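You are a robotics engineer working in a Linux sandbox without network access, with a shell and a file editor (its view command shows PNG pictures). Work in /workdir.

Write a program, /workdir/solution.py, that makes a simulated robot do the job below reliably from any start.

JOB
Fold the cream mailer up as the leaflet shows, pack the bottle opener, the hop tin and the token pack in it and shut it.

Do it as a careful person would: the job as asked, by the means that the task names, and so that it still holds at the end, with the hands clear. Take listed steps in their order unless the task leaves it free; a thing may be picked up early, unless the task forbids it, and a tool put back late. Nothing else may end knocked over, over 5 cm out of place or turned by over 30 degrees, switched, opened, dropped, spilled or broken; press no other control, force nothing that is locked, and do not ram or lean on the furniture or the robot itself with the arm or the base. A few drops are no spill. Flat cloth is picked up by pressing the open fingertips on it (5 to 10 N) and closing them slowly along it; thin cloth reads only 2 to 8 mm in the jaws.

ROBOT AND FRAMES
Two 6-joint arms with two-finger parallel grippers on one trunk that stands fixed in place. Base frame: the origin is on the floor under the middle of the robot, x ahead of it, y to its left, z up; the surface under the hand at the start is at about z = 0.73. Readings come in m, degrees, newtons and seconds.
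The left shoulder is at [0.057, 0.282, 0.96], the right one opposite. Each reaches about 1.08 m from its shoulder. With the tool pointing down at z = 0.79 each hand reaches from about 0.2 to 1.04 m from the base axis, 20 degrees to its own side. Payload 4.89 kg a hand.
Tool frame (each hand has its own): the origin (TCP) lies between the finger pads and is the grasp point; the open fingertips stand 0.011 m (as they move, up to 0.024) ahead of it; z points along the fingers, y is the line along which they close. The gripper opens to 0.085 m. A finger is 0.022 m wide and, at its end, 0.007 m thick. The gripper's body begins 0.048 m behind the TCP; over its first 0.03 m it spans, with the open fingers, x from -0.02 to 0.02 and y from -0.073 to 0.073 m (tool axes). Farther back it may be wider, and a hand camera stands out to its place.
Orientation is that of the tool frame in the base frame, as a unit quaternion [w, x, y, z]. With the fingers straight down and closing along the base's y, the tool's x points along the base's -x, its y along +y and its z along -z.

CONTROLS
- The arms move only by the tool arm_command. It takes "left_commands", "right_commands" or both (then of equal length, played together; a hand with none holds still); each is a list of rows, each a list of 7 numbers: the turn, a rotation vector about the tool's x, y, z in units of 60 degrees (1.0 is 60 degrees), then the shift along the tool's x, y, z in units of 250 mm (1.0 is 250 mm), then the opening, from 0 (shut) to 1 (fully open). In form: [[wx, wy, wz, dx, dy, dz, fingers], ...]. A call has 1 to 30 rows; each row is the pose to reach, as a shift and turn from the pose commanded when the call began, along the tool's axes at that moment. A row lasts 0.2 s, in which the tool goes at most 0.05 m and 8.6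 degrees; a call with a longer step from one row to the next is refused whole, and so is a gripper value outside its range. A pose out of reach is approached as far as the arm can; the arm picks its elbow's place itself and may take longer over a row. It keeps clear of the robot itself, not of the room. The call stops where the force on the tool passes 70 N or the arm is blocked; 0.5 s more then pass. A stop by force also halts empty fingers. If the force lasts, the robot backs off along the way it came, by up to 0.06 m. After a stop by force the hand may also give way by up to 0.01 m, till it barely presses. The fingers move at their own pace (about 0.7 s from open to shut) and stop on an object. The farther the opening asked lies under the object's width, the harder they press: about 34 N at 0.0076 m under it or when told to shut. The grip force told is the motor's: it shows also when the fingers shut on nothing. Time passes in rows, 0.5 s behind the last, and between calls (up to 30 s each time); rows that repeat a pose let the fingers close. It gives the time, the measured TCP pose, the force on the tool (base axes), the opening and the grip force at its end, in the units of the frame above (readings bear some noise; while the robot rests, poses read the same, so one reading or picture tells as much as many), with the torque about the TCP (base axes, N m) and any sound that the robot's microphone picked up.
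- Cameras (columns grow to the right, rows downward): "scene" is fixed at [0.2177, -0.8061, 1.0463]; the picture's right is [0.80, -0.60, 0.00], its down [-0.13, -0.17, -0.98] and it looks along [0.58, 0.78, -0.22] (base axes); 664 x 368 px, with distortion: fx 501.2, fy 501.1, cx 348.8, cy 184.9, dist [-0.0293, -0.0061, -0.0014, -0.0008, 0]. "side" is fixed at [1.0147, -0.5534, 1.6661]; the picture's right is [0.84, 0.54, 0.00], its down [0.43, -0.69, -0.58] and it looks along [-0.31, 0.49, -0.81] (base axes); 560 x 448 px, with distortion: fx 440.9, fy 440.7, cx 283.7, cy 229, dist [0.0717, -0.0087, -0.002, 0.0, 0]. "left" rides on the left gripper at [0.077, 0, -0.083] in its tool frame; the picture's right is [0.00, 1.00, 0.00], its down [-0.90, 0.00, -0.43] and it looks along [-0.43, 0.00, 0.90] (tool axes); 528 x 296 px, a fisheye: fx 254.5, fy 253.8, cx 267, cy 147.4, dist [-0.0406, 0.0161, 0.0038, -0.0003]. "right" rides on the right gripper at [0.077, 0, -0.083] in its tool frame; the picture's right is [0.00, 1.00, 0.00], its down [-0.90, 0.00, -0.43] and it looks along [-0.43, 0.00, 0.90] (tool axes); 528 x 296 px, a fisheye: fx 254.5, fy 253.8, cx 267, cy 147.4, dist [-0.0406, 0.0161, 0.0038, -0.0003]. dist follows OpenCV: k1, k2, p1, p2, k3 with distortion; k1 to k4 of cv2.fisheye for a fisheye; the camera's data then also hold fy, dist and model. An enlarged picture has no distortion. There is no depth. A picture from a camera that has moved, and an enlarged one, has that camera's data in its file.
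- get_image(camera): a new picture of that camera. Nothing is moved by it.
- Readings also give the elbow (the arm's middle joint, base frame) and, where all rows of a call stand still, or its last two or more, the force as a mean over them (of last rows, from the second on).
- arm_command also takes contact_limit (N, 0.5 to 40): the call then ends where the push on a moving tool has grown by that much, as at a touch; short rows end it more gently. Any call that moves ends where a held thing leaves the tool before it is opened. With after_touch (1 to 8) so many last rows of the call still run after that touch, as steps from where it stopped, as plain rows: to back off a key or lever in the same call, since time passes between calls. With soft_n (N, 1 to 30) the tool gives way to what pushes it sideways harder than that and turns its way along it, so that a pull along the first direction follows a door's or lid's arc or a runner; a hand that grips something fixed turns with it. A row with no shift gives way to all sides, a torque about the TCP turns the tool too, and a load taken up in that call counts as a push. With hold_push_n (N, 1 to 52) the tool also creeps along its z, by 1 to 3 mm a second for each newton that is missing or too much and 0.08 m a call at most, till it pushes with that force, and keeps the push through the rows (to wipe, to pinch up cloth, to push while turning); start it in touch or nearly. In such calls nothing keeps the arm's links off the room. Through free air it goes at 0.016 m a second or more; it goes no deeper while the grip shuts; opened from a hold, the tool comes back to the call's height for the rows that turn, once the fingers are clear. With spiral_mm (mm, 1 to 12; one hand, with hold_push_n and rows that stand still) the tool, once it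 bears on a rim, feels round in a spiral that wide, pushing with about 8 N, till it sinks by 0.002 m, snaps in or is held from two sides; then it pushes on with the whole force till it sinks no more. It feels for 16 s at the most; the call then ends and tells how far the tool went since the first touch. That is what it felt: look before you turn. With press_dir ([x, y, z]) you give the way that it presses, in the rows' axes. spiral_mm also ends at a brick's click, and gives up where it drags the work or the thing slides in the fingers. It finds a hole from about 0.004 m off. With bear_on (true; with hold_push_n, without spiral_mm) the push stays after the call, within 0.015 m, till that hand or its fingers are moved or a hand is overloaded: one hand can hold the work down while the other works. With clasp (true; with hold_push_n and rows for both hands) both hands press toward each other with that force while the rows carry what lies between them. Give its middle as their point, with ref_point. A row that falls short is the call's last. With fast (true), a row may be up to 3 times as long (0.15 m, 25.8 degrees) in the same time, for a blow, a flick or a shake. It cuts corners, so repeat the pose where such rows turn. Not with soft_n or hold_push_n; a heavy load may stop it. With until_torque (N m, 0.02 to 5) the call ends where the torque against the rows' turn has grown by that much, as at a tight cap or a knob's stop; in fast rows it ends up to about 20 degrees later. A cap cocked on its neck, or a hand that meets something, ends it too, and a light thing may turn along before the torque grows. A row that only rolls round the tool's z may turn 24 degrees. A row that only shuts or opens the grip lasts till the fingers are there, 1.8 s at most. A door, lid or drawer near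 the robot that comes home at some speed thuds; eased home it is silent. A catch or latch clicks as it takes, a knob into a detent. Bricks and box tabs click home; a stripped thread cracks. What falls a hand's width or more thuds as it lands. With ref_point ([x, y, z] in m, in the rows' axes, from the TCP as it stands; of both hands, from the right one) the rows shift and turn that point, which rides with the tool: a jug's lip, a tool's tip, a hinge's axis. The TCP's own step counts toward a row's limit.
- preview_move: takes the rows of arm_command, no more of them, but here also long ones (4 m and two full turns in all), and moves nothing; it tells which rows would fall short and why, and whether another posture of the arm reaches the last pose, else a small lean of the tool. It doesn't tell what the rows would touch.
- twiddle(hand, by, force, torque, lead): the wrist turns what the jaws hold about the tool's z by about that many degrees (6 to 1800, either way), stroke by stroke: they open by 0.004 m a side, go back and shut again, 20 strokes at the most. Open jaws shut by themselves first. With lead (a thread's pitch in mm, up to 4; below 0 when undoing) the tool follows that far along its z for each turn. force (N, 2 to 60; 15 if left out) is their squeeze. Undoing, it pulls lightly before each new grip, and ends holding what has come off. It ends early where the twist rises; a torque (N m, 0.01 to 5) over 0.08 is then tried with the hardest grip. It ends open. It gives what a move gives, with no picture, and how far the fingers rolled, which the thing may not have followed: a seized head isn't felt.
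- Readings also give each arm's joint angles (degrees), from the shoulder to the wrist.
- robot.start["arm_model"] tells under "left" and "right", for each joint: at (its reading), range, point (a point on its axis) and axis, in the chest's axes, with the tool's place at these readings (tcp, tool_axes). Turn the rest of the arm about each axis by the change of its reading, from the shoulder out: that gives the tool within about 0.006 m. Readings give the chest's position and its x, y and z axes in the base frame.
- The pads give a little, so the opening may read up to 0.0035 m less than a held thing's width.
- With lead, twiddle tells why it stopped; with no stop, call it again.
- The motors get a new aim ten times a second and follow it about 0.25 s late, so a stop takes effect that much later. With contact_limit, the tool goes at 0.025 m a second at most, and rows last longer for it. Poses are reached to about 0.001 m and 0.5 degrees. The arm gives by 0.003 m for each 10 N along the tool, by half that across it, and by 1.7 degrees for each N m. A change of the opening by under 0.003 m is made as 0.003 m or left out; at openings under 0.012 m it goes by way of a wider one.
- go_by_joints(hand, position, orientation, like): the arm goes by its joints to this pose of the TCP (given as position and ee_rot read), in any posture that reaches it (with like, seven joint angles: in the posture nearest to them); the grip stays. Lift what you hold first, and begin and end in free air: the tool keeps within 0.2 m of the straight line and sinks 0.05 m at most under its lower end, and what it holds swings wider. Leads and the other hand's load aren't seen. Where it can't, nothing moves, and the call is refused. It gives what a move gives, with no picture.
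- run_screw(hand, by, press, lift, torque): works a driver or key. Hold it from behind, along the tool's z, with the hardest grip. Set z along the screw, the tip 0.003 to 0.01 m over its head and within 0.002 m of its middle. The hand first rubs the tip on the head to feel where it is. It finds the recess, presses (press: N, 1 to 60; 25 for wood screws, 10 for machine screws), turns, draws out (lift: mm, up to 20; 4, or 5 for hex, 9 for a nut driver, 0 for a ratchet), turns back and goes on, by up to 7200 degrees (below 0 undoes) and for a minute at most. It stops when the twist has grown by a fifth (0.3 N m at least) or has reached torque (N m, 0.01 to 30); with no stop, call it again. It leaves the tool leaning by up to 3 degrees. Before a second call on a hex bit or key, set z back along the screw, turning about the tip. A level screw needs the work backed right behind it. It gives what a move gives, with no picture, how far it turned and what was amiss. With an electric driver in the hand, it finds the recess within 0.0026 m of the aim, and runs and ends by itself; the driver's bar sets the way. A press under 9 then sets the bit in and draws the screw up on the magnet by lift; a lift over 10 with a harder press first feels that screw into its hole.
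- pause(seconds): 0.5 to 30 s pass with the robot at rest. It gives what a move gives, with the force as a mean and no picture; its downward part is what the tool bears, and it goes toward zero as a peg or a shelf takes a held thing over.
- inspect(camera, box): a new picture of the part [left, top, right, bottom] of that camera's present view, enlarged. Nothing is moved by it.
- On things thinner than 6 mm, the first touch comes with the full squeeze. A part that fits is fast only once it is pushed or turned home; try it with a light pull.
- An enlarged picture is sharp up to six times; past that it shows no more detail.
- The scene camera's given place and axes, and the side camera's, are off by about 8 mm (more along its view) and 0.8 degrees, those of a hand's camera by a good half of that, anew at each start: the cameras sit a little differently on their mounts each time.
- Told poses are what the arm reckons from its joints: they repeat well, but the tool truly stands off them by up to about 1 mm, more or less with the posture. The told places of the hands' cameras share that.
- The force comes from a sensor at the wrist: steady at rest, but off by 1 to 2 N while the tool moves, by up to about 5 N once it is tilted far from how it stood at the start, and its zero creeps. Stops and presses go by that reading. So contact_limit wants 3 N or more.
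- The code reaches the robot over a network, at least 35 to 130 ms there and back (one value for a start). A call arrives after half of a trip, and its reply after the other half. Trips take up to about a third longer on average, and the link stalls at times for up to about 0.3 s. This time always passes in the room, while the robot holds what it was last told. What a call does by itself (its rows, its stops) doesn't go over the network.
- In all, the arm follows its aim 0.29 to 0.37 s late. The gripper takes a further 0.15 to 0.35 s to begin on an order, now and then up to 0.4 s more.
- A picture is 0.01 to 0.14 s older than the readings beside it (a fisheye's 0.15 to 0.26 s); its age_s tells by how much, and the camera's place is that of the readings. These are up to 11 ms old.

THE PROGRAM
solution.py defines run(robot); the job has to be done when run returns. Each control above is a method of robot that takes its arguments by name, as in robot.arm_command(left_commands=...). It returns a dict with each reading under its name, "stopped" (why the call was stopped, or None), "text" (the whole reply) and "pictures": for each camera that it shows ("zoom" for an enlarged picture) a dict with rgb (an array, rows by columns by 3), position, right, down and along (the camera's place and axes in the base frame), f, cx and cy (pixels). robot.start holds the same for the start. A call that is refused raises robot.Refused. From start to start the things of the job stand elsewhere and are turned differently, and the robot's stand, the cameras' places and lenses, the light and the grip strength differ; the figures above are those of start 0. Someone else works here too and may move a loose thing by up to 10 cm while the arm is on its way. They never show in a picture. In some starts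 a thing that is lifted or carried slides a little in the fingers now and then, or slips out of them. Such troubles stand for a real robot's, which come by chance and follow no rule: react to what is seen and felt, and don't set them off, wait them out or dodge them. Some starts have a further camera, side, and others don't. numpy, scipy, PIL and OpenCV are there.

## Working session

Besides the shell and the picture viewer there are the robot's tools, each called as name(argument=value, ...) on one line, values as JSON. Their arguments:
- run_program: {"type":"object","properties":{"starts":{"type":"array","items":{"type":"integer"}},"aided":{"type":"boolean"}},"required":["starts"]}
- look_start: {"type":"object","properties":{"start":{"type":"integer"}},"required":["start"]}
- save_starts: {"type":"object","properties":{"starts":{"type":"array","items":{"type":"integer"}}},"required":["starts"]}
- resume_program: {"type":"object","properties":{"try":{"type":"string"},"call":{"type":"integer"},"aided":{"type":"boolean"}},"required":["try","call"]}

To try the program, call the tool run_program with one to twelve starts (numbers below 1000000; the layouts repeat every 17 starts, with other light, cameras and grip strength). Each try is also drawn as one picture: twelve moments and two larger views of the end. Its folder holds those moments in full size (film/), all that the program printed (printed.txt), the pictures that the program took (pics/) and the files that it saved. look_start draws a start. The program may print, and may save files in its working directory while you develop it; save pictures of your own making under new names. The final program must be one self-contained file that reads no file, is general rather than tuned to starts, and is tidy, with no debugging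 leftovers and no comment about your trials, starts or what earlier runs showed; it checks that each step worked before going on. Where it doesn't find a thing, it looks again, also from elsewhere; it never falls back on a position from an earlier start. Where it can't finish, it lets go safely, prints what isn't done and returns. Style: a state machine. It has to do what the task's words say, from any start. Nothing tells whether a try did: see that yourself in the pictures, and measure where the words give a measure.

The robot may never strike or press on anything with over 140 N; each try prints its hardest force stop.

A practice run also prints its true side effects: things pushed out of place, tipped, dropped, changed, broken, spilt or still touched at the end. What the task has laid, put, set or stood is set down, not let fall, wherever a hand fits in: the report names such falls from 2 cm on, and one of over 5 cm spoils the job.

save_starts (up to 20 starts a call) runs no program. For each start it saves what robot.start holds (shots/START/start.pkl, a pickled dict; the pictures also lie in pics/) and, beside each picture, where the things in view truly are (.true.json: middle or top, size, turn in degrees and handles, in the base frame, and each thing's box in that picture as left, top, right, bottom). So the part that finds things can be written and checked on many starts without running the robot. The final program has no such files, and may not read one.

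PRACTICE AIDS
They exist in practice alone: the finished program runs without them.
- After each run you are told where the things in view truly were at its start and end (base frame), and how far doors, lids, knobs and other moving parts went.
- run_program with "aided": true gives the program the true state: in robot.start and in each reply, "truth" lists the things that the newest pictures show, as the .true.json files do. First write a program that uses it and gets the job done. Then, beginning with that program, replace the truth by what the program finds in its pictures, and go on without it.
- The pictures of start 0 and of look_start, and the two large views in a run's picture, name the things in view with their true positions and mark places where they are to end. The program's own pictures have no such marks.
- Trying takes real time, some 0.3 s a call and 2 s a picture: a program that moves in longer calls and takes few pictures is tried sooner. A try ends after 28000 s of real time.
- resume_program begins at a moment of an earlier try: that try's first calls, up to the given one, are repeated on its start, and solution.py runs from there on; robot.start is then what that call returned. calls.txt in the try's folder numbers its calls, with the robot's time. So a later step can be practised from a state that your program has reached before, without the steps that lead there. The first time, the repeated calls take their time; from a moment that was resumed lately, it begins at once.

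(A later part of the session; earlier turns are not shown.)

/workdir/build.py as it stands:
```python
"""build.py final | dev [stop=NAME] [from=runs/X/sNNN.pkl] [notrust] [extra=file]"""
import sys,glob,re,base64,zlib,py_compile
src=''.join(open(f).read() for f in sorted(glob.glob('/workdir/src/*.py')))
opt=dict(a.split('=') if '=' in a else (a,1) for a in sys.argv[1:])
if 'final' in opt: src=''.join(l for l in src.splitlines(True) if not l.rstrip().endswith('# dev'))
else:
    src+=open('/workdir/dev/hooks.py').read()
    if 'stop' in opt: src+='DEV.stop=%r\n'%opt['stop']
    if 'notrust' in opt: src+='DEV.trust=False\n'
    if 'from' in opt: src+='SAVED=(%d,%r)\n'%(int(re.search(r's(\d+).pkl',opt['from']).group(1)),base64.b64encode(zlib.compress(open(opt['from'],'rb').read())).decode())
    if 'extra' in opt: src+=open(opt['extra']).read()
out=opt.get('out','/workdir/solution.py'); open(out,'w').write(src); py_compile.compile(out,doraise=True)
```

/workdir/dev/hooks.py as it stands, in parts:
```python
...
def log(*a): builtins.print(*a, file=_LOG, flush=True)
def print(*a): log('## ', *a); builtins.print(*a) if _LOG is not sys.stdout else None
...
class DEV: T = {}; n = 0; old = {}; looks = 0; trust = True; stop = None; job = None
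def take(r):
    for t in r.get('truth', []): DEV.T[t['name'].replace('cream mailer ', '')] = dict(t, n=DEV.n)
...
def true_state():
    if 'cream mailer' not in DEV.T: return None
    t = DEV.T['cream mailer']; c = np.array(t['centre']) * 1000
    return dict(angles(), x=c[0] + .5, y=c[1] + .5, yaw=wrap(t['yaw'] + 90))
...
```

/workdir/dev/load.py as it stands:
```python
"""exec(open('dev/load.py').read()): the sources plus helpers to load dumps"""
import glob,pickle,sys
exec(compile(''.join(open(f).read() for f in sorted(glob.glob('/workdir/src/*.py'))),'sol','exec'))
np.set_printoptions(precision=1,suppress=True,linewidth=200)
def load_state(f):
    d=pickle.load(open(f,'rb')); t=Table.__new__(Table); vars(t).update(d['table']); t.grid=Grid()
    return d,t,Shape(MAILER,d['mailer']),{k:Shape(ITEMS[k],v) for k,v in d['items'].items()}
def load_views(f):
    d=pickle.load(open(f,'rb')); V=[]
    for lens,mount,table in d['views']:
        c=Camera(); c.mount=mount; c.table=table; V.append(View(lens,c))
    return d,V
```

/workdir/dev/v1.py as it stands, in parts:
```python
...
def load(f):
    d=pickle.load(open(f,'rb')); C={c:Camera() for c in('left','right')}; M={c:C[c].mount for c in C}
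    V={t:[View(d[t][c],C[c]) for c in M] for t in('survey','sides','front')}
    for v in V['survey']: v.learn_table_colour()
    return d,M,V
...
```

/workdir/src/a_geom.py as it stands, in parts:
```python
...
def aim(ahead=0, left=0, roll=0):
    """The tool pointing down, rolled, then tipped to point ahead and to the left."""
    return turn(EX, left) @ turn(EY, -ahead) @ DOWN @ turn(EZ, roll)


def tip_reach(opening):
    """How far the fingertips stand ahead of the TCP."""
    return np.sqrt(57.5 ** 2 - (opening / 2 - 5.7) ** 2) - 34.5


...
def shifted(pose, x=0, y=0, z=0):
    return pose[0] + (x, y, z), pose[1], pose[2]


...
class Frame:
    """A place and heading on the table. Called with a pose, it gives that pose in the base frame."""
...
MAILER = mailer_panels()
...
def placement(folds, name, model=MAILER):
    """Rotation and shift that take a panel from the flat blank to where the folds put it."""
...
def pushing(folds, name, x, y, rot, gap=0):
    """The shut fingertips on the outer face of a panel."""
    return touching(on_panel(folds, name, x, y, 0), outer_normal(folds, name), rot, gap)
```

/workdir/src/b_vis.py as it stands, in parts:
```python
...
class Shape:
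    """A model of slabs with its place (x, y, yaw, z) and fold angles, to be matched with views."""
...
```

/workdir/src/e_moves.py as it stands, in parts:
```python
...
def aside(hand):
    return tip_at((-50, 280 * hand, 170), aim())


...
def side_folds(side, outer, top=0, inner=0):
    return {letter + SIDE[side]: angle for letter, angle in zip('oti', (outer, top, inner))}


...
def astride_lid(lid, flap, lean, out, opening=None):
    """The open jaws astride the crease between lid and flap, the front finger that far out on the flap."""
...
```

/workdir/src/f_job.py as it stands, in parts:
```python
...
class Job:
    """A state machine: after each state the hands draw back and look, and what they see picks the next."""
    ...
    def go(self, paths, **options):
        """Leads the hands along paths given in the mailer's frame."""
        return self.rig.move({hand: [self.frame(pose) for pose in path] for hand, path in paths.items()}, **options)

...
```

View /workdir/m.png

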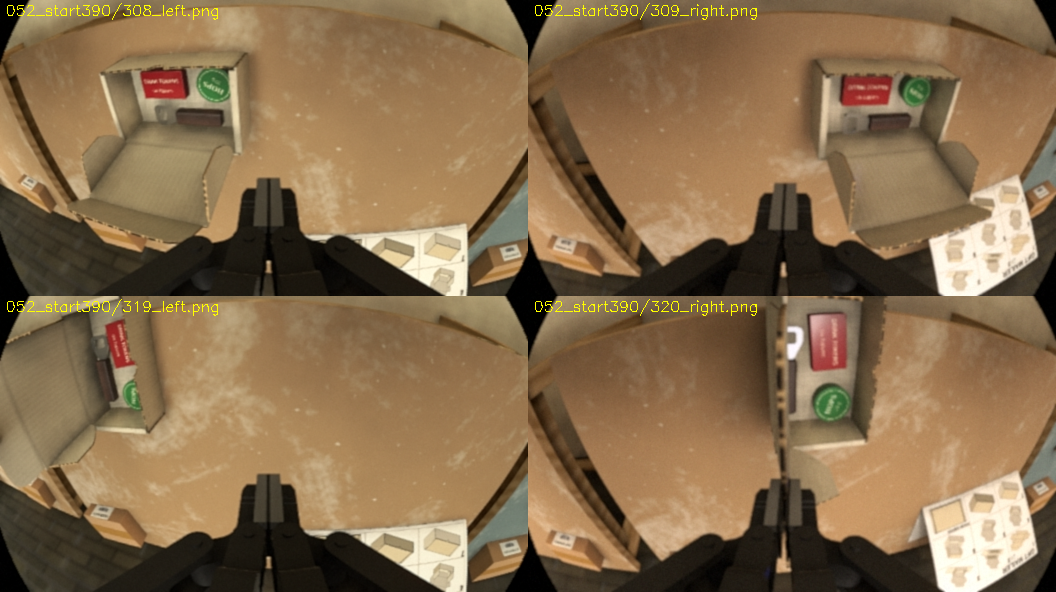

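```bash
cd /workdir && cat > dev/x_lid.py <<'EOF'

def run(robot):
    job = DEV.job = Job(robot); take(robot.start); self = job
    st = {n: 0.0 for n in MAILER if n != 'base'}
    st.update(x=626.7,y=0,yaw=0.2,F=89.8,B=88.3,lid=0,flap=38,eFL=90,eFR=90,eBL=90,eBR=90,wL=92,wR=92,**side_folds(1,90,85,95),**side_folds(-1,90,85,95))
    job.mailer = Shape(MAILER, st); job.frame = job.mailer.frame
    log(true_state())
    backing = pushing({'B': 90}, 'B', 110, 75, aim(-14, -58), -1.5)
    over = astride_lid(0, 42, -10, 48, 75)
    self.go({1: [aside(1), shifted(backing, 25, 170, 60), shifted(backing, 20, 0, 5)],
             -1: [shifted(over, -20, -200, 50)]})
    self.go({1: [backing] * 2}, step=10)
    self.go({-1: [shifted(over, z=35), over]})
    stages = np.array(((0, 42, -10, 48), (4, 55, -10, 48), (12, 66, -10, 48), (22, 74, -8, 47), (32, 82, -4, 46)))
    for a, b in zip(stages, stages[1:]):
        for k in (.33, .66, 1):
            p = astride_lid(*(a + (b - a) * k), 75); self.go({-1: [p]}, step=15); log('     ', a + (b - a) * k, p[0], {k: v for k, v in true_state().items() if k in ('x', 'B', 'lid', 'flap')})
EOF
python3 build.py dev extra=dev/x_lid.py
```

```text
(no output)
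```

resume_program(try="052_start390", call=268, aided=true)

```text
start 390: the program ran to its end; ended at 557 s after 15 calls; force stops 0; side effects: gift flap is still touched; picture: runs/055_start390/film.png
truly, at the start (base frame, m): cream mailer middle [0.673, 0.059, 0.731], turned -61.0 degrees; bottle opener middle [0.698, 0.429, 0.739], turned -13.0 degrees; cream mailer inside top [0.677, 0.061, 0.733], turned -61.0 degrees; hop tin middle [0.848, 0.42, 0.739], turned -122.0 degrees; token pack middle [0.704, -0.313, 0.739], turned 86.0 degrees; cream mailer left inner wall middle [0.575, 0.238, 0.731], turned to 0.0 degrees (shut 90.0, open 0.0); cream mailer left back ear middle [0.692, 0.215, 0.731], turned to 0.0 degrees (shut 90.0, open 0.0); cream mailer left lid wing middle [0.78, 0.249, 0.731], turned to 0.0 degrees (shut 90.0, open 0.0); cream mailer right front ear middle [0.654, -0.097, 0.731], turned to -0.0 degrees (shut 90.0, open 0.0); cream mailer left wall top middle [0.592, 0.208, 0.731], turned to 0.0 degrees (shut 90.0, open 0.0); cream mailer front wall middle [0.592, 0.014, 0.731], turned to 0.0 degrees (shut 90.0, open 0.0); cream mailer left outer wall middle [0.608, 0.177, 0.731], turned to 0.0 degrees (shut 90.0, open 0.0); cream mailer right outer wall middle [0.738, -0.059, 0.731], turned to 0.0 degrees (shut 90.0, open 0.0); cream mailer right wall top middle [0.755, -0.09, 0.731], turned to 0.0 degrees (shut 90.0, open 0.0); cream mailer right inner wall middle [0.771, -0.12, 0.731], turned to 0.0 degrees (shut 90.0, open 0.0); cream mailer left front ear middle [0.532, 0.127, 0.731], turned to -0.0 degrees (shut 90.0, open 0.0)
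truly, at the end (base frame, m): cream mailer middle [0.625, -0.002, 0.731], turned -90.0 degrees; bottle opener middle [0.664, 0.003, 0.742], turned -90.0 degrees; cream mailer inside top [0.629, -0.002, 0.733], turned -90.0 degrees; hop tin middle [0.605, 0.058, 0.742], turned -117.0 degrees; token pack middle [0.606, -0.028, 0.742], turned 90.0 degrees; cream mailer left back ear middle [0.658, 0.099, 0.761], turned to 89.6 degrees (shut 90.0, open 0.0); cream mailer tuck flap middle [0.592, -0.002, 0.883], turned to 78.4 degrees (shut 90.0, open 0.0); cream mailer left lid wing middle [0.631, 0.09, 0.832], turned to 91.2 degrees (shut 90.0, open 0.0); cream mailer lid middle [0.651, -0.001, 0.844], turned to 33.0 degrees (shut 90.0, open 0.0); cream mailer left wall top middle [0.624, 0.099, 0.795], turned to 86.3 degrees (shut 90.0, open 0.0); cream mailer left inner wall middle [0.624, 0.095, 0.764], turned to 93.0 degrees (shut 90.0, open 0.0); cream mailer left outer wall middle [0.624, 0.102, 0.763], turned to 89.6 degrees (shut 90.0, open 0.0); cream mailer back wall middle [0.686, -0.001, 0.763], turned to 91.2 degrees (shut 90.0, open 0.0); cream mailer left front ear middle [0.59, 0.098, 0.762], turned to 89.5 degrees (shut 90.0, open 0.0); cream mailer front wall middle [0.563, -0.002, 0.763], turned to 89.3 degrees (shut 90.0, open 0.0); cream mailer right lid wing middle [0.632, -0.093, 0.832], turned to 91.6 degrees (shut 90.0, open 0.0)
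truly, parts that move: cream mailer left inner wall turns from 90 (shut) to 0 (open) degrees: 0 at the start, 0 to 107.7 on the way, 93 at the end; cream mailer left back ear turns from 90 (shut) to 0 (open) degrees: 0 at the start, -50.9 to 146.4 on the way, 89.6 at the end; cream mailer left lid wing turns from 90 (shut) to 0 (open) degrees: 0 at the start, 0 to 160.5 on the way, 91.2 at the end; cream mailer right front ear turns from 90 (shut) to 0 (open) degrees: -0 at the start, -14.1 to 147.3 on the way, 89.5 at the end; cream mailer left wall top turns from 90 (shut) to 0 (open) degrees: 0 at the start, -0.3 to 99.3 on the way, 86.3 at the end; cream mailer front wall turns from 90 (shut) to 0 (open) degrees: 0 at the start, 0 to 141.6 on the way, 89.3 at the end; cream mailer left outer wall turns from 90 (shut) to 0 (open) degrees: 0 at the start, -0.1 to 90.4 on the way, 89.6 at the end; cream mailer right outer wall turns from 90 (shut) to 0 (open) degrees: 0 at the start, 0 to 90.4 on the way, 89.6 at the end
```

```bash
cd /workdir && cat runs/055*/log.txt | cut -c1-200
```

```text
{'flap': 37.4, 'eFL': 89.5, 'oL': 89.6, 'tL': 86.3, 'iL': 93.0, 'wL': 91.3, 'eFR': 89.5, 'oR': 89.6, 'tR': 92.5, 'iR': 86.8, 'wR': 91.7, 'x': np.float64(626.5), 'y': np.float64(-1.5), 'yaw': 0.0}
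1 t542 run:1615 | F=89 B=89 flap=37 eFL=90 eBL=90 oL=90 tL=86 iL=93 wL=91 eFR=90 oR=90 tR=92 iR=87 wR=92 | 626,-2,1,0 t0 | L-1,0,0 R0,0,0 o0.0/75.6 
2 t543 run:1617 |  | 625,-2,1,0 t0 | L-1,0,0 R0,0,0 o0.0/75.6 
3 t545 run:1618 | lid=2 | 625,-2,1,0 t0 | L-1,0,0 R0,0,0 o0.0/75.6 
4 t546 run:1622 | lid=4 | 625,-2,1,0 t0 | L-1,0,0 R1,0,0 o0.0/75.6 
      [  1.3  46.3 -10.   48. ] [ 66.4  50.  227. ] {'B': 90.1, 'lid': 3.6, 'flap': 38.3, 'x': np.float64(625.5)}
5 t547 run:1622 | flap=42 | 625,-2,1,0 t0 | L-1,0,0 R1,0,0 o0.0/75.6 
      [  2.6  50.6 -10.   48. ] [ 59.8  50.  223.1] {'B': 90.4, 'lid': 5.1, 'flap': 41.8, 'x': np.float64(625.5)}
6 t548 run:1622 | B=91 lid=6 flap=45 | 625,-2,1,0 t0 | L-1,0,0 R0,0,0 o0.0/76.0 
      [  4  55 -10  48] [ 53.5  50.  218.6] {'B': 90.7, 'lid': 6.4, 'flap': 45.2, 'x': np.float64(625.5)}
7 t549 run:1622 | lid=8 flap=51 | 625,-2,1,0 t0 | L-1,0,0 R0,0,0 o0.0/76.0 
      [  6.6  58.6 -10.   48. ] [ 44.9  50.  213. ] {'B': 91.1, 'lid': 8.4, 'flap': 50.9, 'x': np.float64(625.5)}
8 t550 run:1622 | lid=11 flap=55 | 625,-2,1,0 t0 | L-1,0,0 R1,0,1 o0.0/76.0 
      [  9.3  62.3 -10.   48. ] [ 36.9  50.  206.7] {'B': 91.2, 'lid': 10.8, 'flap': 55.1, 'x': np.float64(625.5)}
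9 t551 run:1622 | lid=14 flap=60 | 625,-2,1,0 t0 | L-1,0,0 R0,0,1 o0.0/76.0 
      [ 12  66 -10  48] [ 29.4  50.  199.7] {'B': 91.2, 'lid': 13.6, 'flap': 60.0, 'x': np.float64(625.5)}
10 t552 run:1622 | lid=17 flap=64 | 625,-2,1,0 t0 | L-1,0,0 R0,0,1 o0.0/76.0 
      [15.3 68.6 -9.3 47.7] [ 22.   50.  193.3] {'B': 91.2, 'lid': 16.7, 'flap': 63.7, 'x': np.float64(625.5)}
11 t553 run:1622 | lid=20 flap=67 | 625,-2,1,0 t0 | L-1,0,0 R0,0,2 o0.0/76.0 
      [18.6 71.3 -8.7 47.3] [ 15.2  50.  186.9] {'B': 91.2, 'lid': 20.0, 'flap': 66.6, 'x': np.float64(625.5)}
12 t554 run:1622 | lid=23 flap=70 | 625,-2,1,0 t0 | L-1,0,0 R0,0,2 o0.0/76.4 
      [22 74 -8 47] [  8.9  50.  179.8] {'B': 91.2, 'lid': 22.8, 'flap': 70.0, 'x': np.float64(625.5)}
13 t555 run:1622 | lid=26 flap=72 | 625,-2,1,0 t0 | L-1,0,0 R0,1,2 o0.0/76.4 
      [25.3 76.6 -6.7 46.7] [  3.4  50.  173.2] {'B': 91.2, 'lid': 26.0, 'flap': 72.4, 'x': np.float64(625.5)}
14 t556 run:1622 | lid=29 flap=76 | 625,-2,1,0 t0 | L-1,0,0 R-1,0,3 o0.0/76.4 
      [28.6 79.3 -5.4 46.3] [ -1.6  50.  166.4] {'B': 91.2, 'lid': 29.1, 'flap': 76.1, 'x': np.float64(625.5)}
15 t557 run:1622 | lid=33 flap=78 | 625,-2,1,0 t0 | L-1,0,0 R-1,0,3 o0.0/76.4 
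      [32 82 -4 46] [ -6.   50.  159.2] {'B': 91.2, 'lid': 32.9, 'flap': 78.4, 'x': np.float64(625.5)}
```

View /workdir/runs/054_start390/film.png

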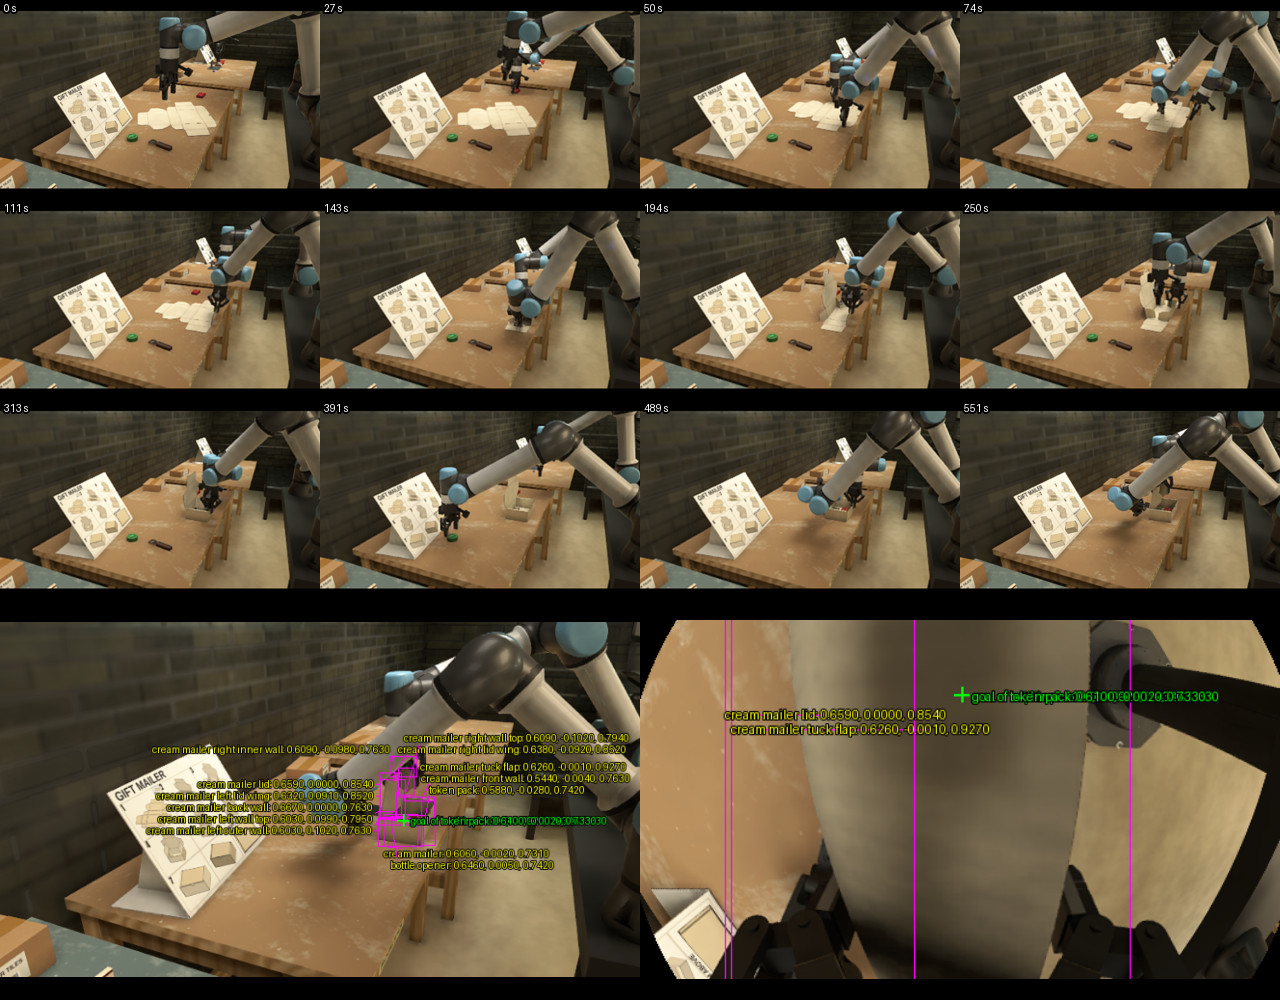

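```bash
cd /workdir && ls runs/054_start390/pics | tail; sed -n 1,212p src/a_geom.py
```

```text
316_left.json
316_left.png
317_right.json
317_right.png
318_scene.json
318_scene.png
319_side.json
319_side.png
"""Folds the cream mailer, packs the opener, the tin and the token pack in it and shuts it.

Lengths are in mm and angles in degrees. In the mailer's own frame X runs from the middle of its
bottom toward the lid, Y to the left and Z up from the table. A hand or side is +1 (left) or -1
(right). A pose is (TCP position, rotation matrix, opening).
"""
import re
from collections import Counter

import cv2
import numpy as np
from scipy.spatial.transform import Rotation

EX, EY, EZ = np.eye(3)
DOWN = np.diag([-1.0, 1.0, -1.0])
TABLE = 730.0
CARD = 3.0
HAND = {1: 'left', -1: 'right'}
SIDE = {1: 'L', -1: 'R'}


class Setback(Exception):
    """A step did not work out; it may be tried again."""


# ---------------------------------------------------------------------------------------------
# Geometry
# ---------------------------------------------------------------------------------------------

def turn(axis, angle):
    return cv2.Rodrigues(np.asarray(axis, float) * np.radians(angle))[0]


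def wrap(angle, period=360):
    return (angle + period / 2) % period - period / 2


def aim(ahead=0, left=0, roll=0):
    """The tool pointing down, rolled, then tipped to point ahead and to the left."""
    return turn(EX, left) @ turn(EY, -ahead) @ DOWN @ turn(EZ, roll)


def tip_reach(opening):
    """How far the fingertips stand ahead of the TCP."""
    return np.sqrt(57.5 ** 2 - (opening / 2 - 5.7) ** 2) - 34.5


def tip_at(point, rot, opening=0, offset=(0, 0, 0)):
    """The pose that brings the middle of the fingertips, plus a tool offset, to the point."""
    lever = np.add(offset, (0, 0, tip_reach(opening)))
    return np.asarray(point, float) - rot @ lever, rot, opening


def touching(point, normal, rot, gap=0):
    """The pose in which the shut fingertips just touch a face at the point."""
    normal = np.asarray(normal, float)
    stand_off = 11 * abs(rot[:, 0] @ normal) + 7.5 * abs(rot[:, 1] @ normal) + gap
    return tip_at(np.add(point, stand_off * normal), rot)


def shifted(pose, x=0, y=0, z=0):
    return pose[0] + (x, y, z), pose[1], pose[2]


def opened(pose, opening):
    return pose[0], pose[1], opening


def swung(pose, axis, angle, pivot):
    rot = turn(axis, angle)
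    return rot @ (pose[0] - pivot) + pivot, rot @ pose[1], pose[2]


def tip_dip(pose):
    """How far the lowest corner of the fingertips lies under their middle."""
    return np.abs(pose[1][2, :2]) @ (11, pose[2] / 2 + 7.5)


def arm_foot(hand):
    return np.array([60.0, 420 * hand, 960])


def spare_reach(hand, pose):
    """How much farther than a pose in the base frame the arm can stretch."""
    x, y, z = pose[0] - 242 * pose[1][:, 2] - arm_foot(hand)
    return 817 - np.hypot(np.sqrt(max(x * x + y * y - 133 ** 2, 0)) - 100, z)


def leant(hand, pose, lean):
    """The pose tipped outward, away from the arm's foot, with the fingertips as high as before."""
    tip = pose[0] + pose[1][:, 2] * tip_reach(pose[2])
    axis = np.cross(tip - arm_foot(hand), EZ)
    tipped = swung(pose, axis / np.linalg.norm(axis), lean, tip)
    return shifted(tipped, z=tip_dip(tipped) - tip_dip(pose))


def lean_needed(hand, pose, lift=0):
    """The least lean with which the arm reaches the pose, also when it is lifted."""
    for lean in range(0, 40, 2):
        if spare_reach(hand, shifted(leant(hand, pose, lean), z=lift)) > 18:
            return lean
    return 40


def within_reach(hand, pose, lift=0):
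    return leant(hand, pose, lean_needed(hand, pose, lift))


class Frame:
    """A place and heading on the table. Called with a pose, it gives that pose in the base frame."""

    def __init__(self, x, y, yaw, z=0.0):
        self.x, self.y, self.yaw = x, y, yaw
        self.origin = np.array([x, y, TABLE + z])
        self.rot = turn(EZ, yaw)

    def point(self, local):
        return np.asarray(local, float) @ self.rot.T + self.origin

    def local(self, point):
        return (np.asarray(point, float) - self.origin) @ self.rot

    def __call__(self, pose):
        return self.point(pose[0]), self.rot @ pose[1], pose[2]


class Slab:
    """A convex outline with a thickness; it may hang on another slab by a crease."""

    def __init__(self, outline, parent=None, pivot=(0, 0), axis=EX, z=(0, CARD)):
        corners = np.array(outline, float)
        if cv2.contourArea(corners.astype(np.float32), True) < 0:
            corners = corners[::-1]
        self.corners, self.parent, self.axis, self.z = corners, parent, axis, z
        self.pivot = np.array([*pivot, CARD / 2])
        sides = np.roll(corners, -1, 0) - corners
        lengths = np.linalg.norm(sides, axis=1)
        self.normals = sides[:, ::-1] * (1, -1) / lengths[:, None]
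        self.offsets = (self.normals * corners).sum(1)
        rim = []
        for corner, side, length, normal in zip(corners, sides, lengths, self.normals):
            count = int(length / 7 + 0.5)
            for k in range(count):
                rim += [[*(corner + side * (k + 0.5) / count), level, *side / length, 0, *normal, 0] for level in z]
        self.rim, self.along, self.outward = np.split(np.array(rim), 3, axis=1)

    def covers(self, points, margin=0.0):
        return (points[:, :2] @ self.normals.T < self.offsets + margin).all(1)


def mailer_panels():
    """F and B are the front and back walls. Per side: e ears, o outer wall, t its top, i inner wall, w wing."""
    def both_halves(half):
        return half + [(x, -y) for x, y in half[::-1]]

    panels = {
        'base': Slab(both_halves([(-61.6, 103.2), (61.6, 103.2)])),
        'F': Slab(both_halves([(-124.5, 100), (-61.6, 100)]), 'base', (-61.6, 0), EY),
        'B': Slab(both_halves([(61.6, 100), (124.5, 100)]), 'base', (61.6, 0), -EY),
        'lid': Slab(both_halves([(124.5, 93), (244, 93)]), 'B', (124.5, 0), -EY),
        'flap': Slab(both_halves([(244, 88), (278, 88), (294, 82), (300.5, 66)]), 'lid', (244, 0), -EY),
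    }
    ear = [(123, 100), (121, 132), (107.5, 157), (69, 157), (65, 153), (65, 100)]
    wing = [(127, 92), (140, 119), (163, 138), (177.5, 146), (218, 146), (237, 92)]
    for s, k in SIDE.items():
        for name, parent, crease, outline in (
                ('eF', 'F', 100, [(-x, y) for x, y in ear]),
                ('eB', 'B', 100, ear),
                ('o', 'base', 103.2, [(-63.5, 103.2), (63.5, 103.2), (63.5, 166.3), (-63.5, 166.3)]),
                ('t', 'o' + k, 166.3, [(-60, 166.3), (60, 166.3), (60, 173.2), (-60, 173.2)]),
                ('i', 't' + k, 173.2, [(-59.5, 173.2), (59.5, 173.2), (56, 234.5), (-56, 234.5)]),
                ('w', 'lid', 92, wing)):
            panels[name + k] = Slab([(x, y * s) for x, y in outline], parent, (0, crease * s), EX * s)
    return panels


MAILER = mailer_panels()
INTERIOR = Slab([(-60, -95), (60, -95), (60, 95), (-60, 95)])
ITEMS = {
    'bottle opener': {
        'handle': Slab([(-60, -12), (17, -12), (17, 12), (-60, 12)], z=(0, 18)),
        'head': Slab([(17, -9), (40, -19), (55, -19), (60, -14), (60, 14), (55, 19), (40, 19), (17, 9)],
                     z=(7.5, 10.5))},
    'hop tin': {'tin': Slab([27.2 * turn(EZ, a)[:2, 0] for a in range(0, 360, 18)], z=(0, 19))},
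    'token pack': {'pack': Slab([(-37.5, -23), (37.5, -23), (37.5, 23), (-37.5, 23)], z=(0, 18))},
}


def placement(folds, name, model=MAILER):
    """Rotation and shift that take a panel from the flat blank to where the folds put it."""
    slab = model[name]
    if slab.parent is None:
        return np.eye(3), np.zeros(3)
    rot, shift = placement(folds, slab.parent, model)
    fold = turn(slab.axis, folds.get(name, 0))
    return rot @ fold, shift + rot @ (slab.pivot - fold @ slab.pivot)


def on_panel(folds, name, x, y, z=CARD / 2):
    rot, shift = placement(folds, name)
    return rot @ (x, y, z) + shift


def outer_normal(folds, name):
    return -placement(folds, name)[0][:, 2]


def pushing(folds, name, x, y, rot, gap=0):
    """The shut fingertips on the outer face of a panel."""
    return touching(on_panel(folds, name, x, y, 0), outer_normal(folds, name), rot, gap)
```

```bash
cd /workdir && python3 - <<'EOF'
import cv2,numpy as np
a=cv2.imread('runs/054_start390/pics/317_right.png'); b=cv2.imread('runs/054_start390/pics/319_side.png'); c=cv2.imread('runs/054_start390/pics/318_scene.png')
print(a.shape,b.shape,c.shape)
a=cv2.resize(a,None,fx=1.5,fy=1.5); 
out=np.zeros((max(a.shape[0],b.shape[0]),a.shape[1]+b.shape[1],3),np.uint8); out[:a.shape[0],:a.shape[1]]=a; out[:b.shape[0],a.shape[1]:]=b
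cv2.imwrite('m.png',out)
EOF
```

```text
(296, 528, 3) (448, 560, 3) (368, 664, 3)
```

View /workdir/m.png

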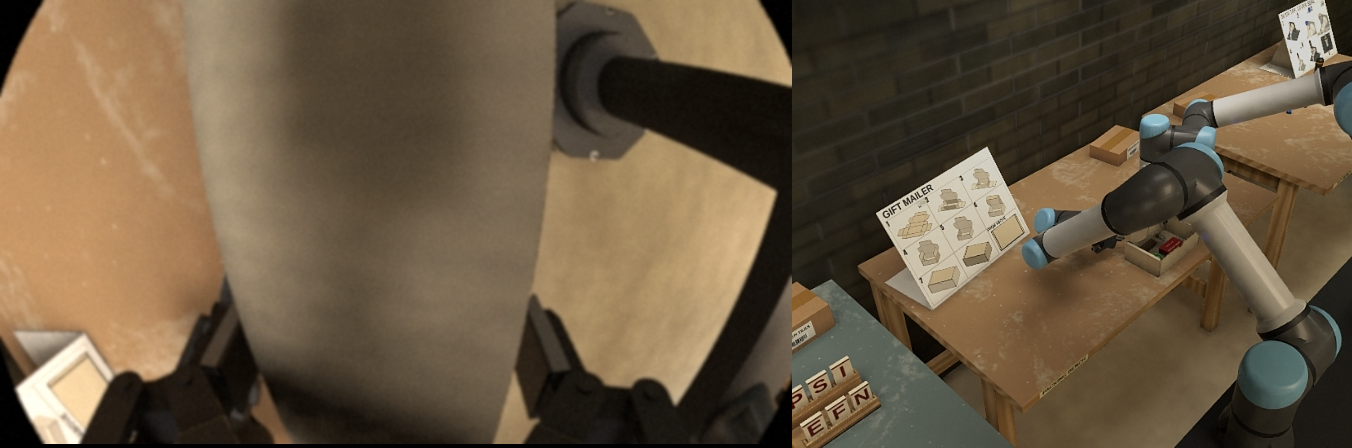

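```bash
cd /workdir && grep -H "left the tool\|slipped" runs/*/printed.txt | cut -c1-130; grep -h -B3 -A6 "pack:.*left the tool\|clear_away:.*left the tool" runs/*/log.txt | cut -c1-170 | head -90
```

```text
runs/034_start212/printed.txt:clear_away ['token pack']: stopped in row 7 (right hand): the held thing left the tool; the commande
runs/040_start236/printed.txt:pack ['hop tin']: stopped in row 10 (left hand): the held thing left the tool; the commanded pose is
runs/041_start340/printed.txt:pack ['bottle opener']: stopped in row 26 (left hand): the held thing left the tool; the commanded p
runs/041_start348/printed.txt:pack ['bottle opener']: stopped in row 13 (left hand): the held thing left the tool; the commanded p
runs/045_start350/printed.txt:clear_away ['bottle opener']: it slipped out of the jaws
runs/045_start352/printed.txt:clear_away ['token pack']: stopped in row 5 (right hand): the held thing left the tool; the commande
runs/045_start355/printed.txt:pack ['bottle opener']: stopped in row 4 (left hand): the held thing left the tool; the commanded po
runs/051_start361/printed.txt:clear_away ['token pack']: stopped in row 7 (right hand): the held thing left the tool; the commande
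runs/052_start376/printed.txt:pack ['hop tin']: stopped in row 16 (left hand): the held thing left the tool; the commanded pose is
29 t40 pick_up:1369 |  | 601,-26,1,150 t0 | L0,0,0 R0,0,0 o0.0/85.3 
30 t42 pick_up:1370 |  | 601,-26,1,150 t0 | L0,0,0 R0,0,0 o0.0/85.3 
31 t44 pick_up:1373 |  | 601,-26,1,150 t0 | L0,0,0 R0,0,0 o0.0/75.2 
32 t46 clear_away:1144 |  | 601,-26,1,150 t0 | L0,0,0 R0,0,0 o0.0/65.5 stopped in row 7 (right hand): the held thing left the tool; the commanded pose is now the measured
##  clear_away ['token pack']: stopped in row 7 (right hand): the held thing left the tool; the commanded pose is now the measured one
33 t47 retreat:1102 |  | 601,-26,1,150 t0 | L0,0,0 R0,0,0 o0.0/67.2 
34 t50 look:1047 |  | 601,-26,1,150 t0 | L0,0,0 R0,0,-1 o0.0/0.0 
TRACK 0.75 (0.1s)  err 0.4 -0.0 -0.5 
=== 36 search_for ('token pack',)
37 t53 overview:1030 |  | 601,-26,1,150 t0 | L0,0,0 R0,0,0 o0.0/0.0 
--
165 t336 pick_up:1375 |  | 568,-4,1,0 t0 | L0,0,1 R0,0,0 o81.9/0.0 
166 t338 pick_up:1378 |  | 568,-4,1,0 t0 | L0,0,1 R0,0,0 o53.6/0.0 
167 t339 pack:1406 |  | 568,-4,1,0 t0 | L0,0,0 R0,0,0 o53.6/0.0 
168 t342 pack:1407 |  | 568,-4,1,0 t0 | L0,0,0 R0,0,0 o46.3/0.0 stopped in row 10 (left hand): the held thing left the tool; the commanded pose is now the measured one
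##  pack ['hop tin']: stopped in row 10 (left hand): the held thing left the tool; the commanded pose is now the measured one
169 t343 retreat:1105 |  | 568,-4,1,0 t0 | L0,0,0 R0,0,0 o46.3/0.0 
170 t345 look:1050 |  | 568,-4,1,0 t0 | L0,0,0 R0,0,0 o0.0/0.0 
TRACK 0.55 (0.7s)  err 1.1 0.1 -0.2 F=89-1 B=89+0 tR=93-8 iR=87+8
   item bottle opener err [-0.4 -1.9 -2.2] 0.47 [0.56] [37.5 -1.5 12. ] yaw -89 tilt 0
   item hop tin None
--
15 t21 pick_up:1384 |  | 790,266,1,-118 t0 | L0,0,0 R0,0,0 o0.0/85.2 
16 t22 pick_up:1385 |  | 790,266,1,-118 t0 | L0,0,0 R0,0,0 o0.0/85.2 
17 t24 pick_up:1388 |  | 790,266,1,-118 t0 | L0,0,0 R0,0,0 o0.0/74.8 
18 t27 clear_away:1152 |  | 790,266,1,-118 t0 | L0,0,0 R0,0,0 o0.0/66.8 stopped in row 7 (right hand): the held thing left the tool; the commanded pose is now the measure
##  clear_away ['token pack']: stopped in row 7 (right hand): the held thing left the tool; the commanded pose is now the measured one
19 t28 retreat:1110 |  | 790,266,1,-118 t0 | L0,0,0 R0,0,0 o0.0/66.8 
20 t31 look:1054 |  | 790,266,1,-118 t0 | L0,0,0 R0,0,0 o0.0/0.0 
TRACK 0.73 (0.1s)  err -1.2 0.4 0.3 
=== 22 search_for ('token pack',)
23 t35 overview:1037 |  | 790,266,1,-118 t0 | L0,0,0 R0,0,0 o0.0/0.0 
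```

View /workdir/runs/052_start376/film.png

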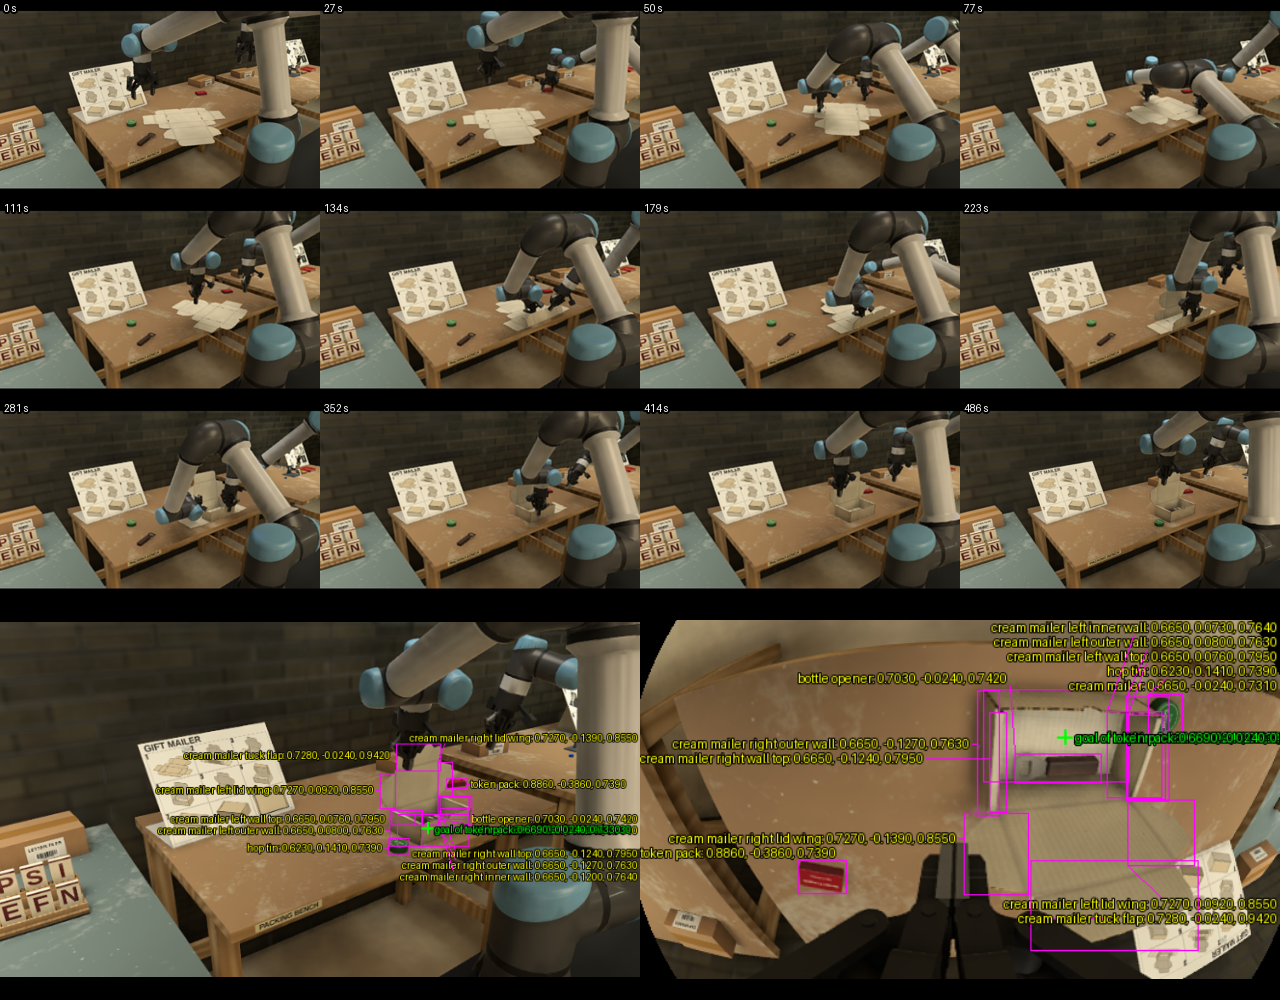

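```bash
cd /workdir
cat > /tmp/a.py <<'EOF'
exec(open('/workdir/dev/load.py').read())
def margin(stage, true, dx, op=75):
    p=astride_lid(*stage,op); rot=p[1]; cl=rot[:,1]*np.sign(rot[0,1]); tip=p[0]+rot[:,2]*tip_reach(op)
    inner=tip-cl*op/2; outer=tip-cl*(op/2+7.5); rear=tip+cl*op/2
    R,s=placement(true,'flap'); Rl,sl=placement(true,'lid')
    f=lambda q:(R.T@(q-(dx,0,0)-s))[[0,2]]-(244,0)
    g=lambda q:(Rl.T@(q-(dx,0,0)-sl))[[0,2]]-(244,0)
    return f(inner),f(outer),g(rear)
for st,tr in [((0,42,-10,48),(89.5,2,37.4)),((1.3,46.3,-10,48),(90.1,3.6,38.3)),((2.6,50.6,-10,48),(90.4,5.1,41.8)),((4,55,-10,48),(90.7,6.4,45.2)),((6.6,58.6,-10,48),(91.1,8.4,50.9)),((12,66,-10,48),(91.2,13.6,60)),((22,74,-8,47),(91.2,22.8,70)),((32,82,-4,46),(91.2,32.9,78.4))]:
    print(st,*margin(st,dict(zip(('B','lid','flap'),tr)),-1.2))
EOF
python3 /tmp/a.py
```

```text
(0, 42, -10, 48) [45.9 -5. ] [51.6 -0.1] [ 25.5 -49.3]
(1.3, 46.3, -10, 48) [44.2 -4.1] [50.2  0.5] [ 20.5 -48.4]
(2.6, 50.6, -10, 48) [42.9 -3.9] [49.2  0.1] [ 15.6 -46.2]
(4, 55, -10, 48) [41.9 -2.7] [48.5  0.8] [ 10.4 -43.4]
(6.6, 58.6, -10, 48) [41.2 -2.8] [48.3 -0.3] [  4.3 -39.9]
(12, 66, -10, 48) [40.5 -1. ] [47.9 -0.4] [ -9.  -32.8]
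(22, 74, -8, 47) [40.6  0.4] [47.9 -1.1] [-24.9 -24.3]
(32, 82, -4, 46) [39.4  1.4] [46.1 -2. ] [-38.2 -19. ]
```

```bash
cd /workdir && cat > dev/x_lid.py <<'EOF'

def run(robot):
    job = DEV.job = Job(robot); take(robot.start); self = job
    take(robot.get_image(camera='left')); take(robot.get_image(camera='right'))
    st = {n: 0.0 for n in MAILER if n != 'base'}
    def frame(dx):
        s = true_state(); job.frame = Frame(s['x'] + dx, s['y'], s['yaw'])
    frame(0)
    backing = pushing({'B': 90}, 'B', 110, 75, aim(-14, -58), -1.5)
    over = astride_lid(0, 42, -10, 48, 75)
    self.go({1: [aside(1), shifted(backing, 25, 170, 60), shifted(backing, 20, 0, 5)], -1: [shifted(over, -20, -200, 50)]})
    self.go({1: [backing] * 2}, step=10)
    for name, step, stages in VARIANTS:
        out = []
        for dx in (0, -2, -4, -7, 3):
            frame(dx); x0 = true_state()['x']
            P = [astride_lid(*s, 75) for s in stages]
            self.go({-1: [shifted(P[0], z=35), P[0]]})
            self.go({-1: P[1:] + P[-1:]}, step=step)
            s = true_state(); out.append('%d: lid %.0f flap %.0f dx %.0f' % (dx, s['lid'], s['flap'], s['x'] - x0))
            self.go({-1: P[-2::-1] + [shifted(P[0], z=35)]}, step=step)
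            s = true_state(); out[-1] += ' (%.0f %.0f %.0f)' % (s['B'], s['lid'], s['flap'])
        builtins.print(name, ' | '.join(out))
VARIANTS = [('orig', 15, ((0, 42, -10, 48), (4, 55, -10, 48), (12, 66, -10, 48))),
            ('slow', 5, ((0, 42, -10, 48), (4, 55, -10, 48), (12, 66, -10, 48))),
            ('out40', 15, ((0, 42, -10, 40), (4, 55, -10, 40), (12, 66, -10, 42))),
            ('out40slow', 5, ((0, 42, -10, 40), (4, 55, -10, 40), (12, 66, -10, 42))),
            ('down', 15, ((0, 42, -10, 44), (0, 58, -10, 44), (12, 68, -10, 44))),
            ]
EOF
python3 build.py dev extra=dev/x_lid.py
```

```text
(no output)
```

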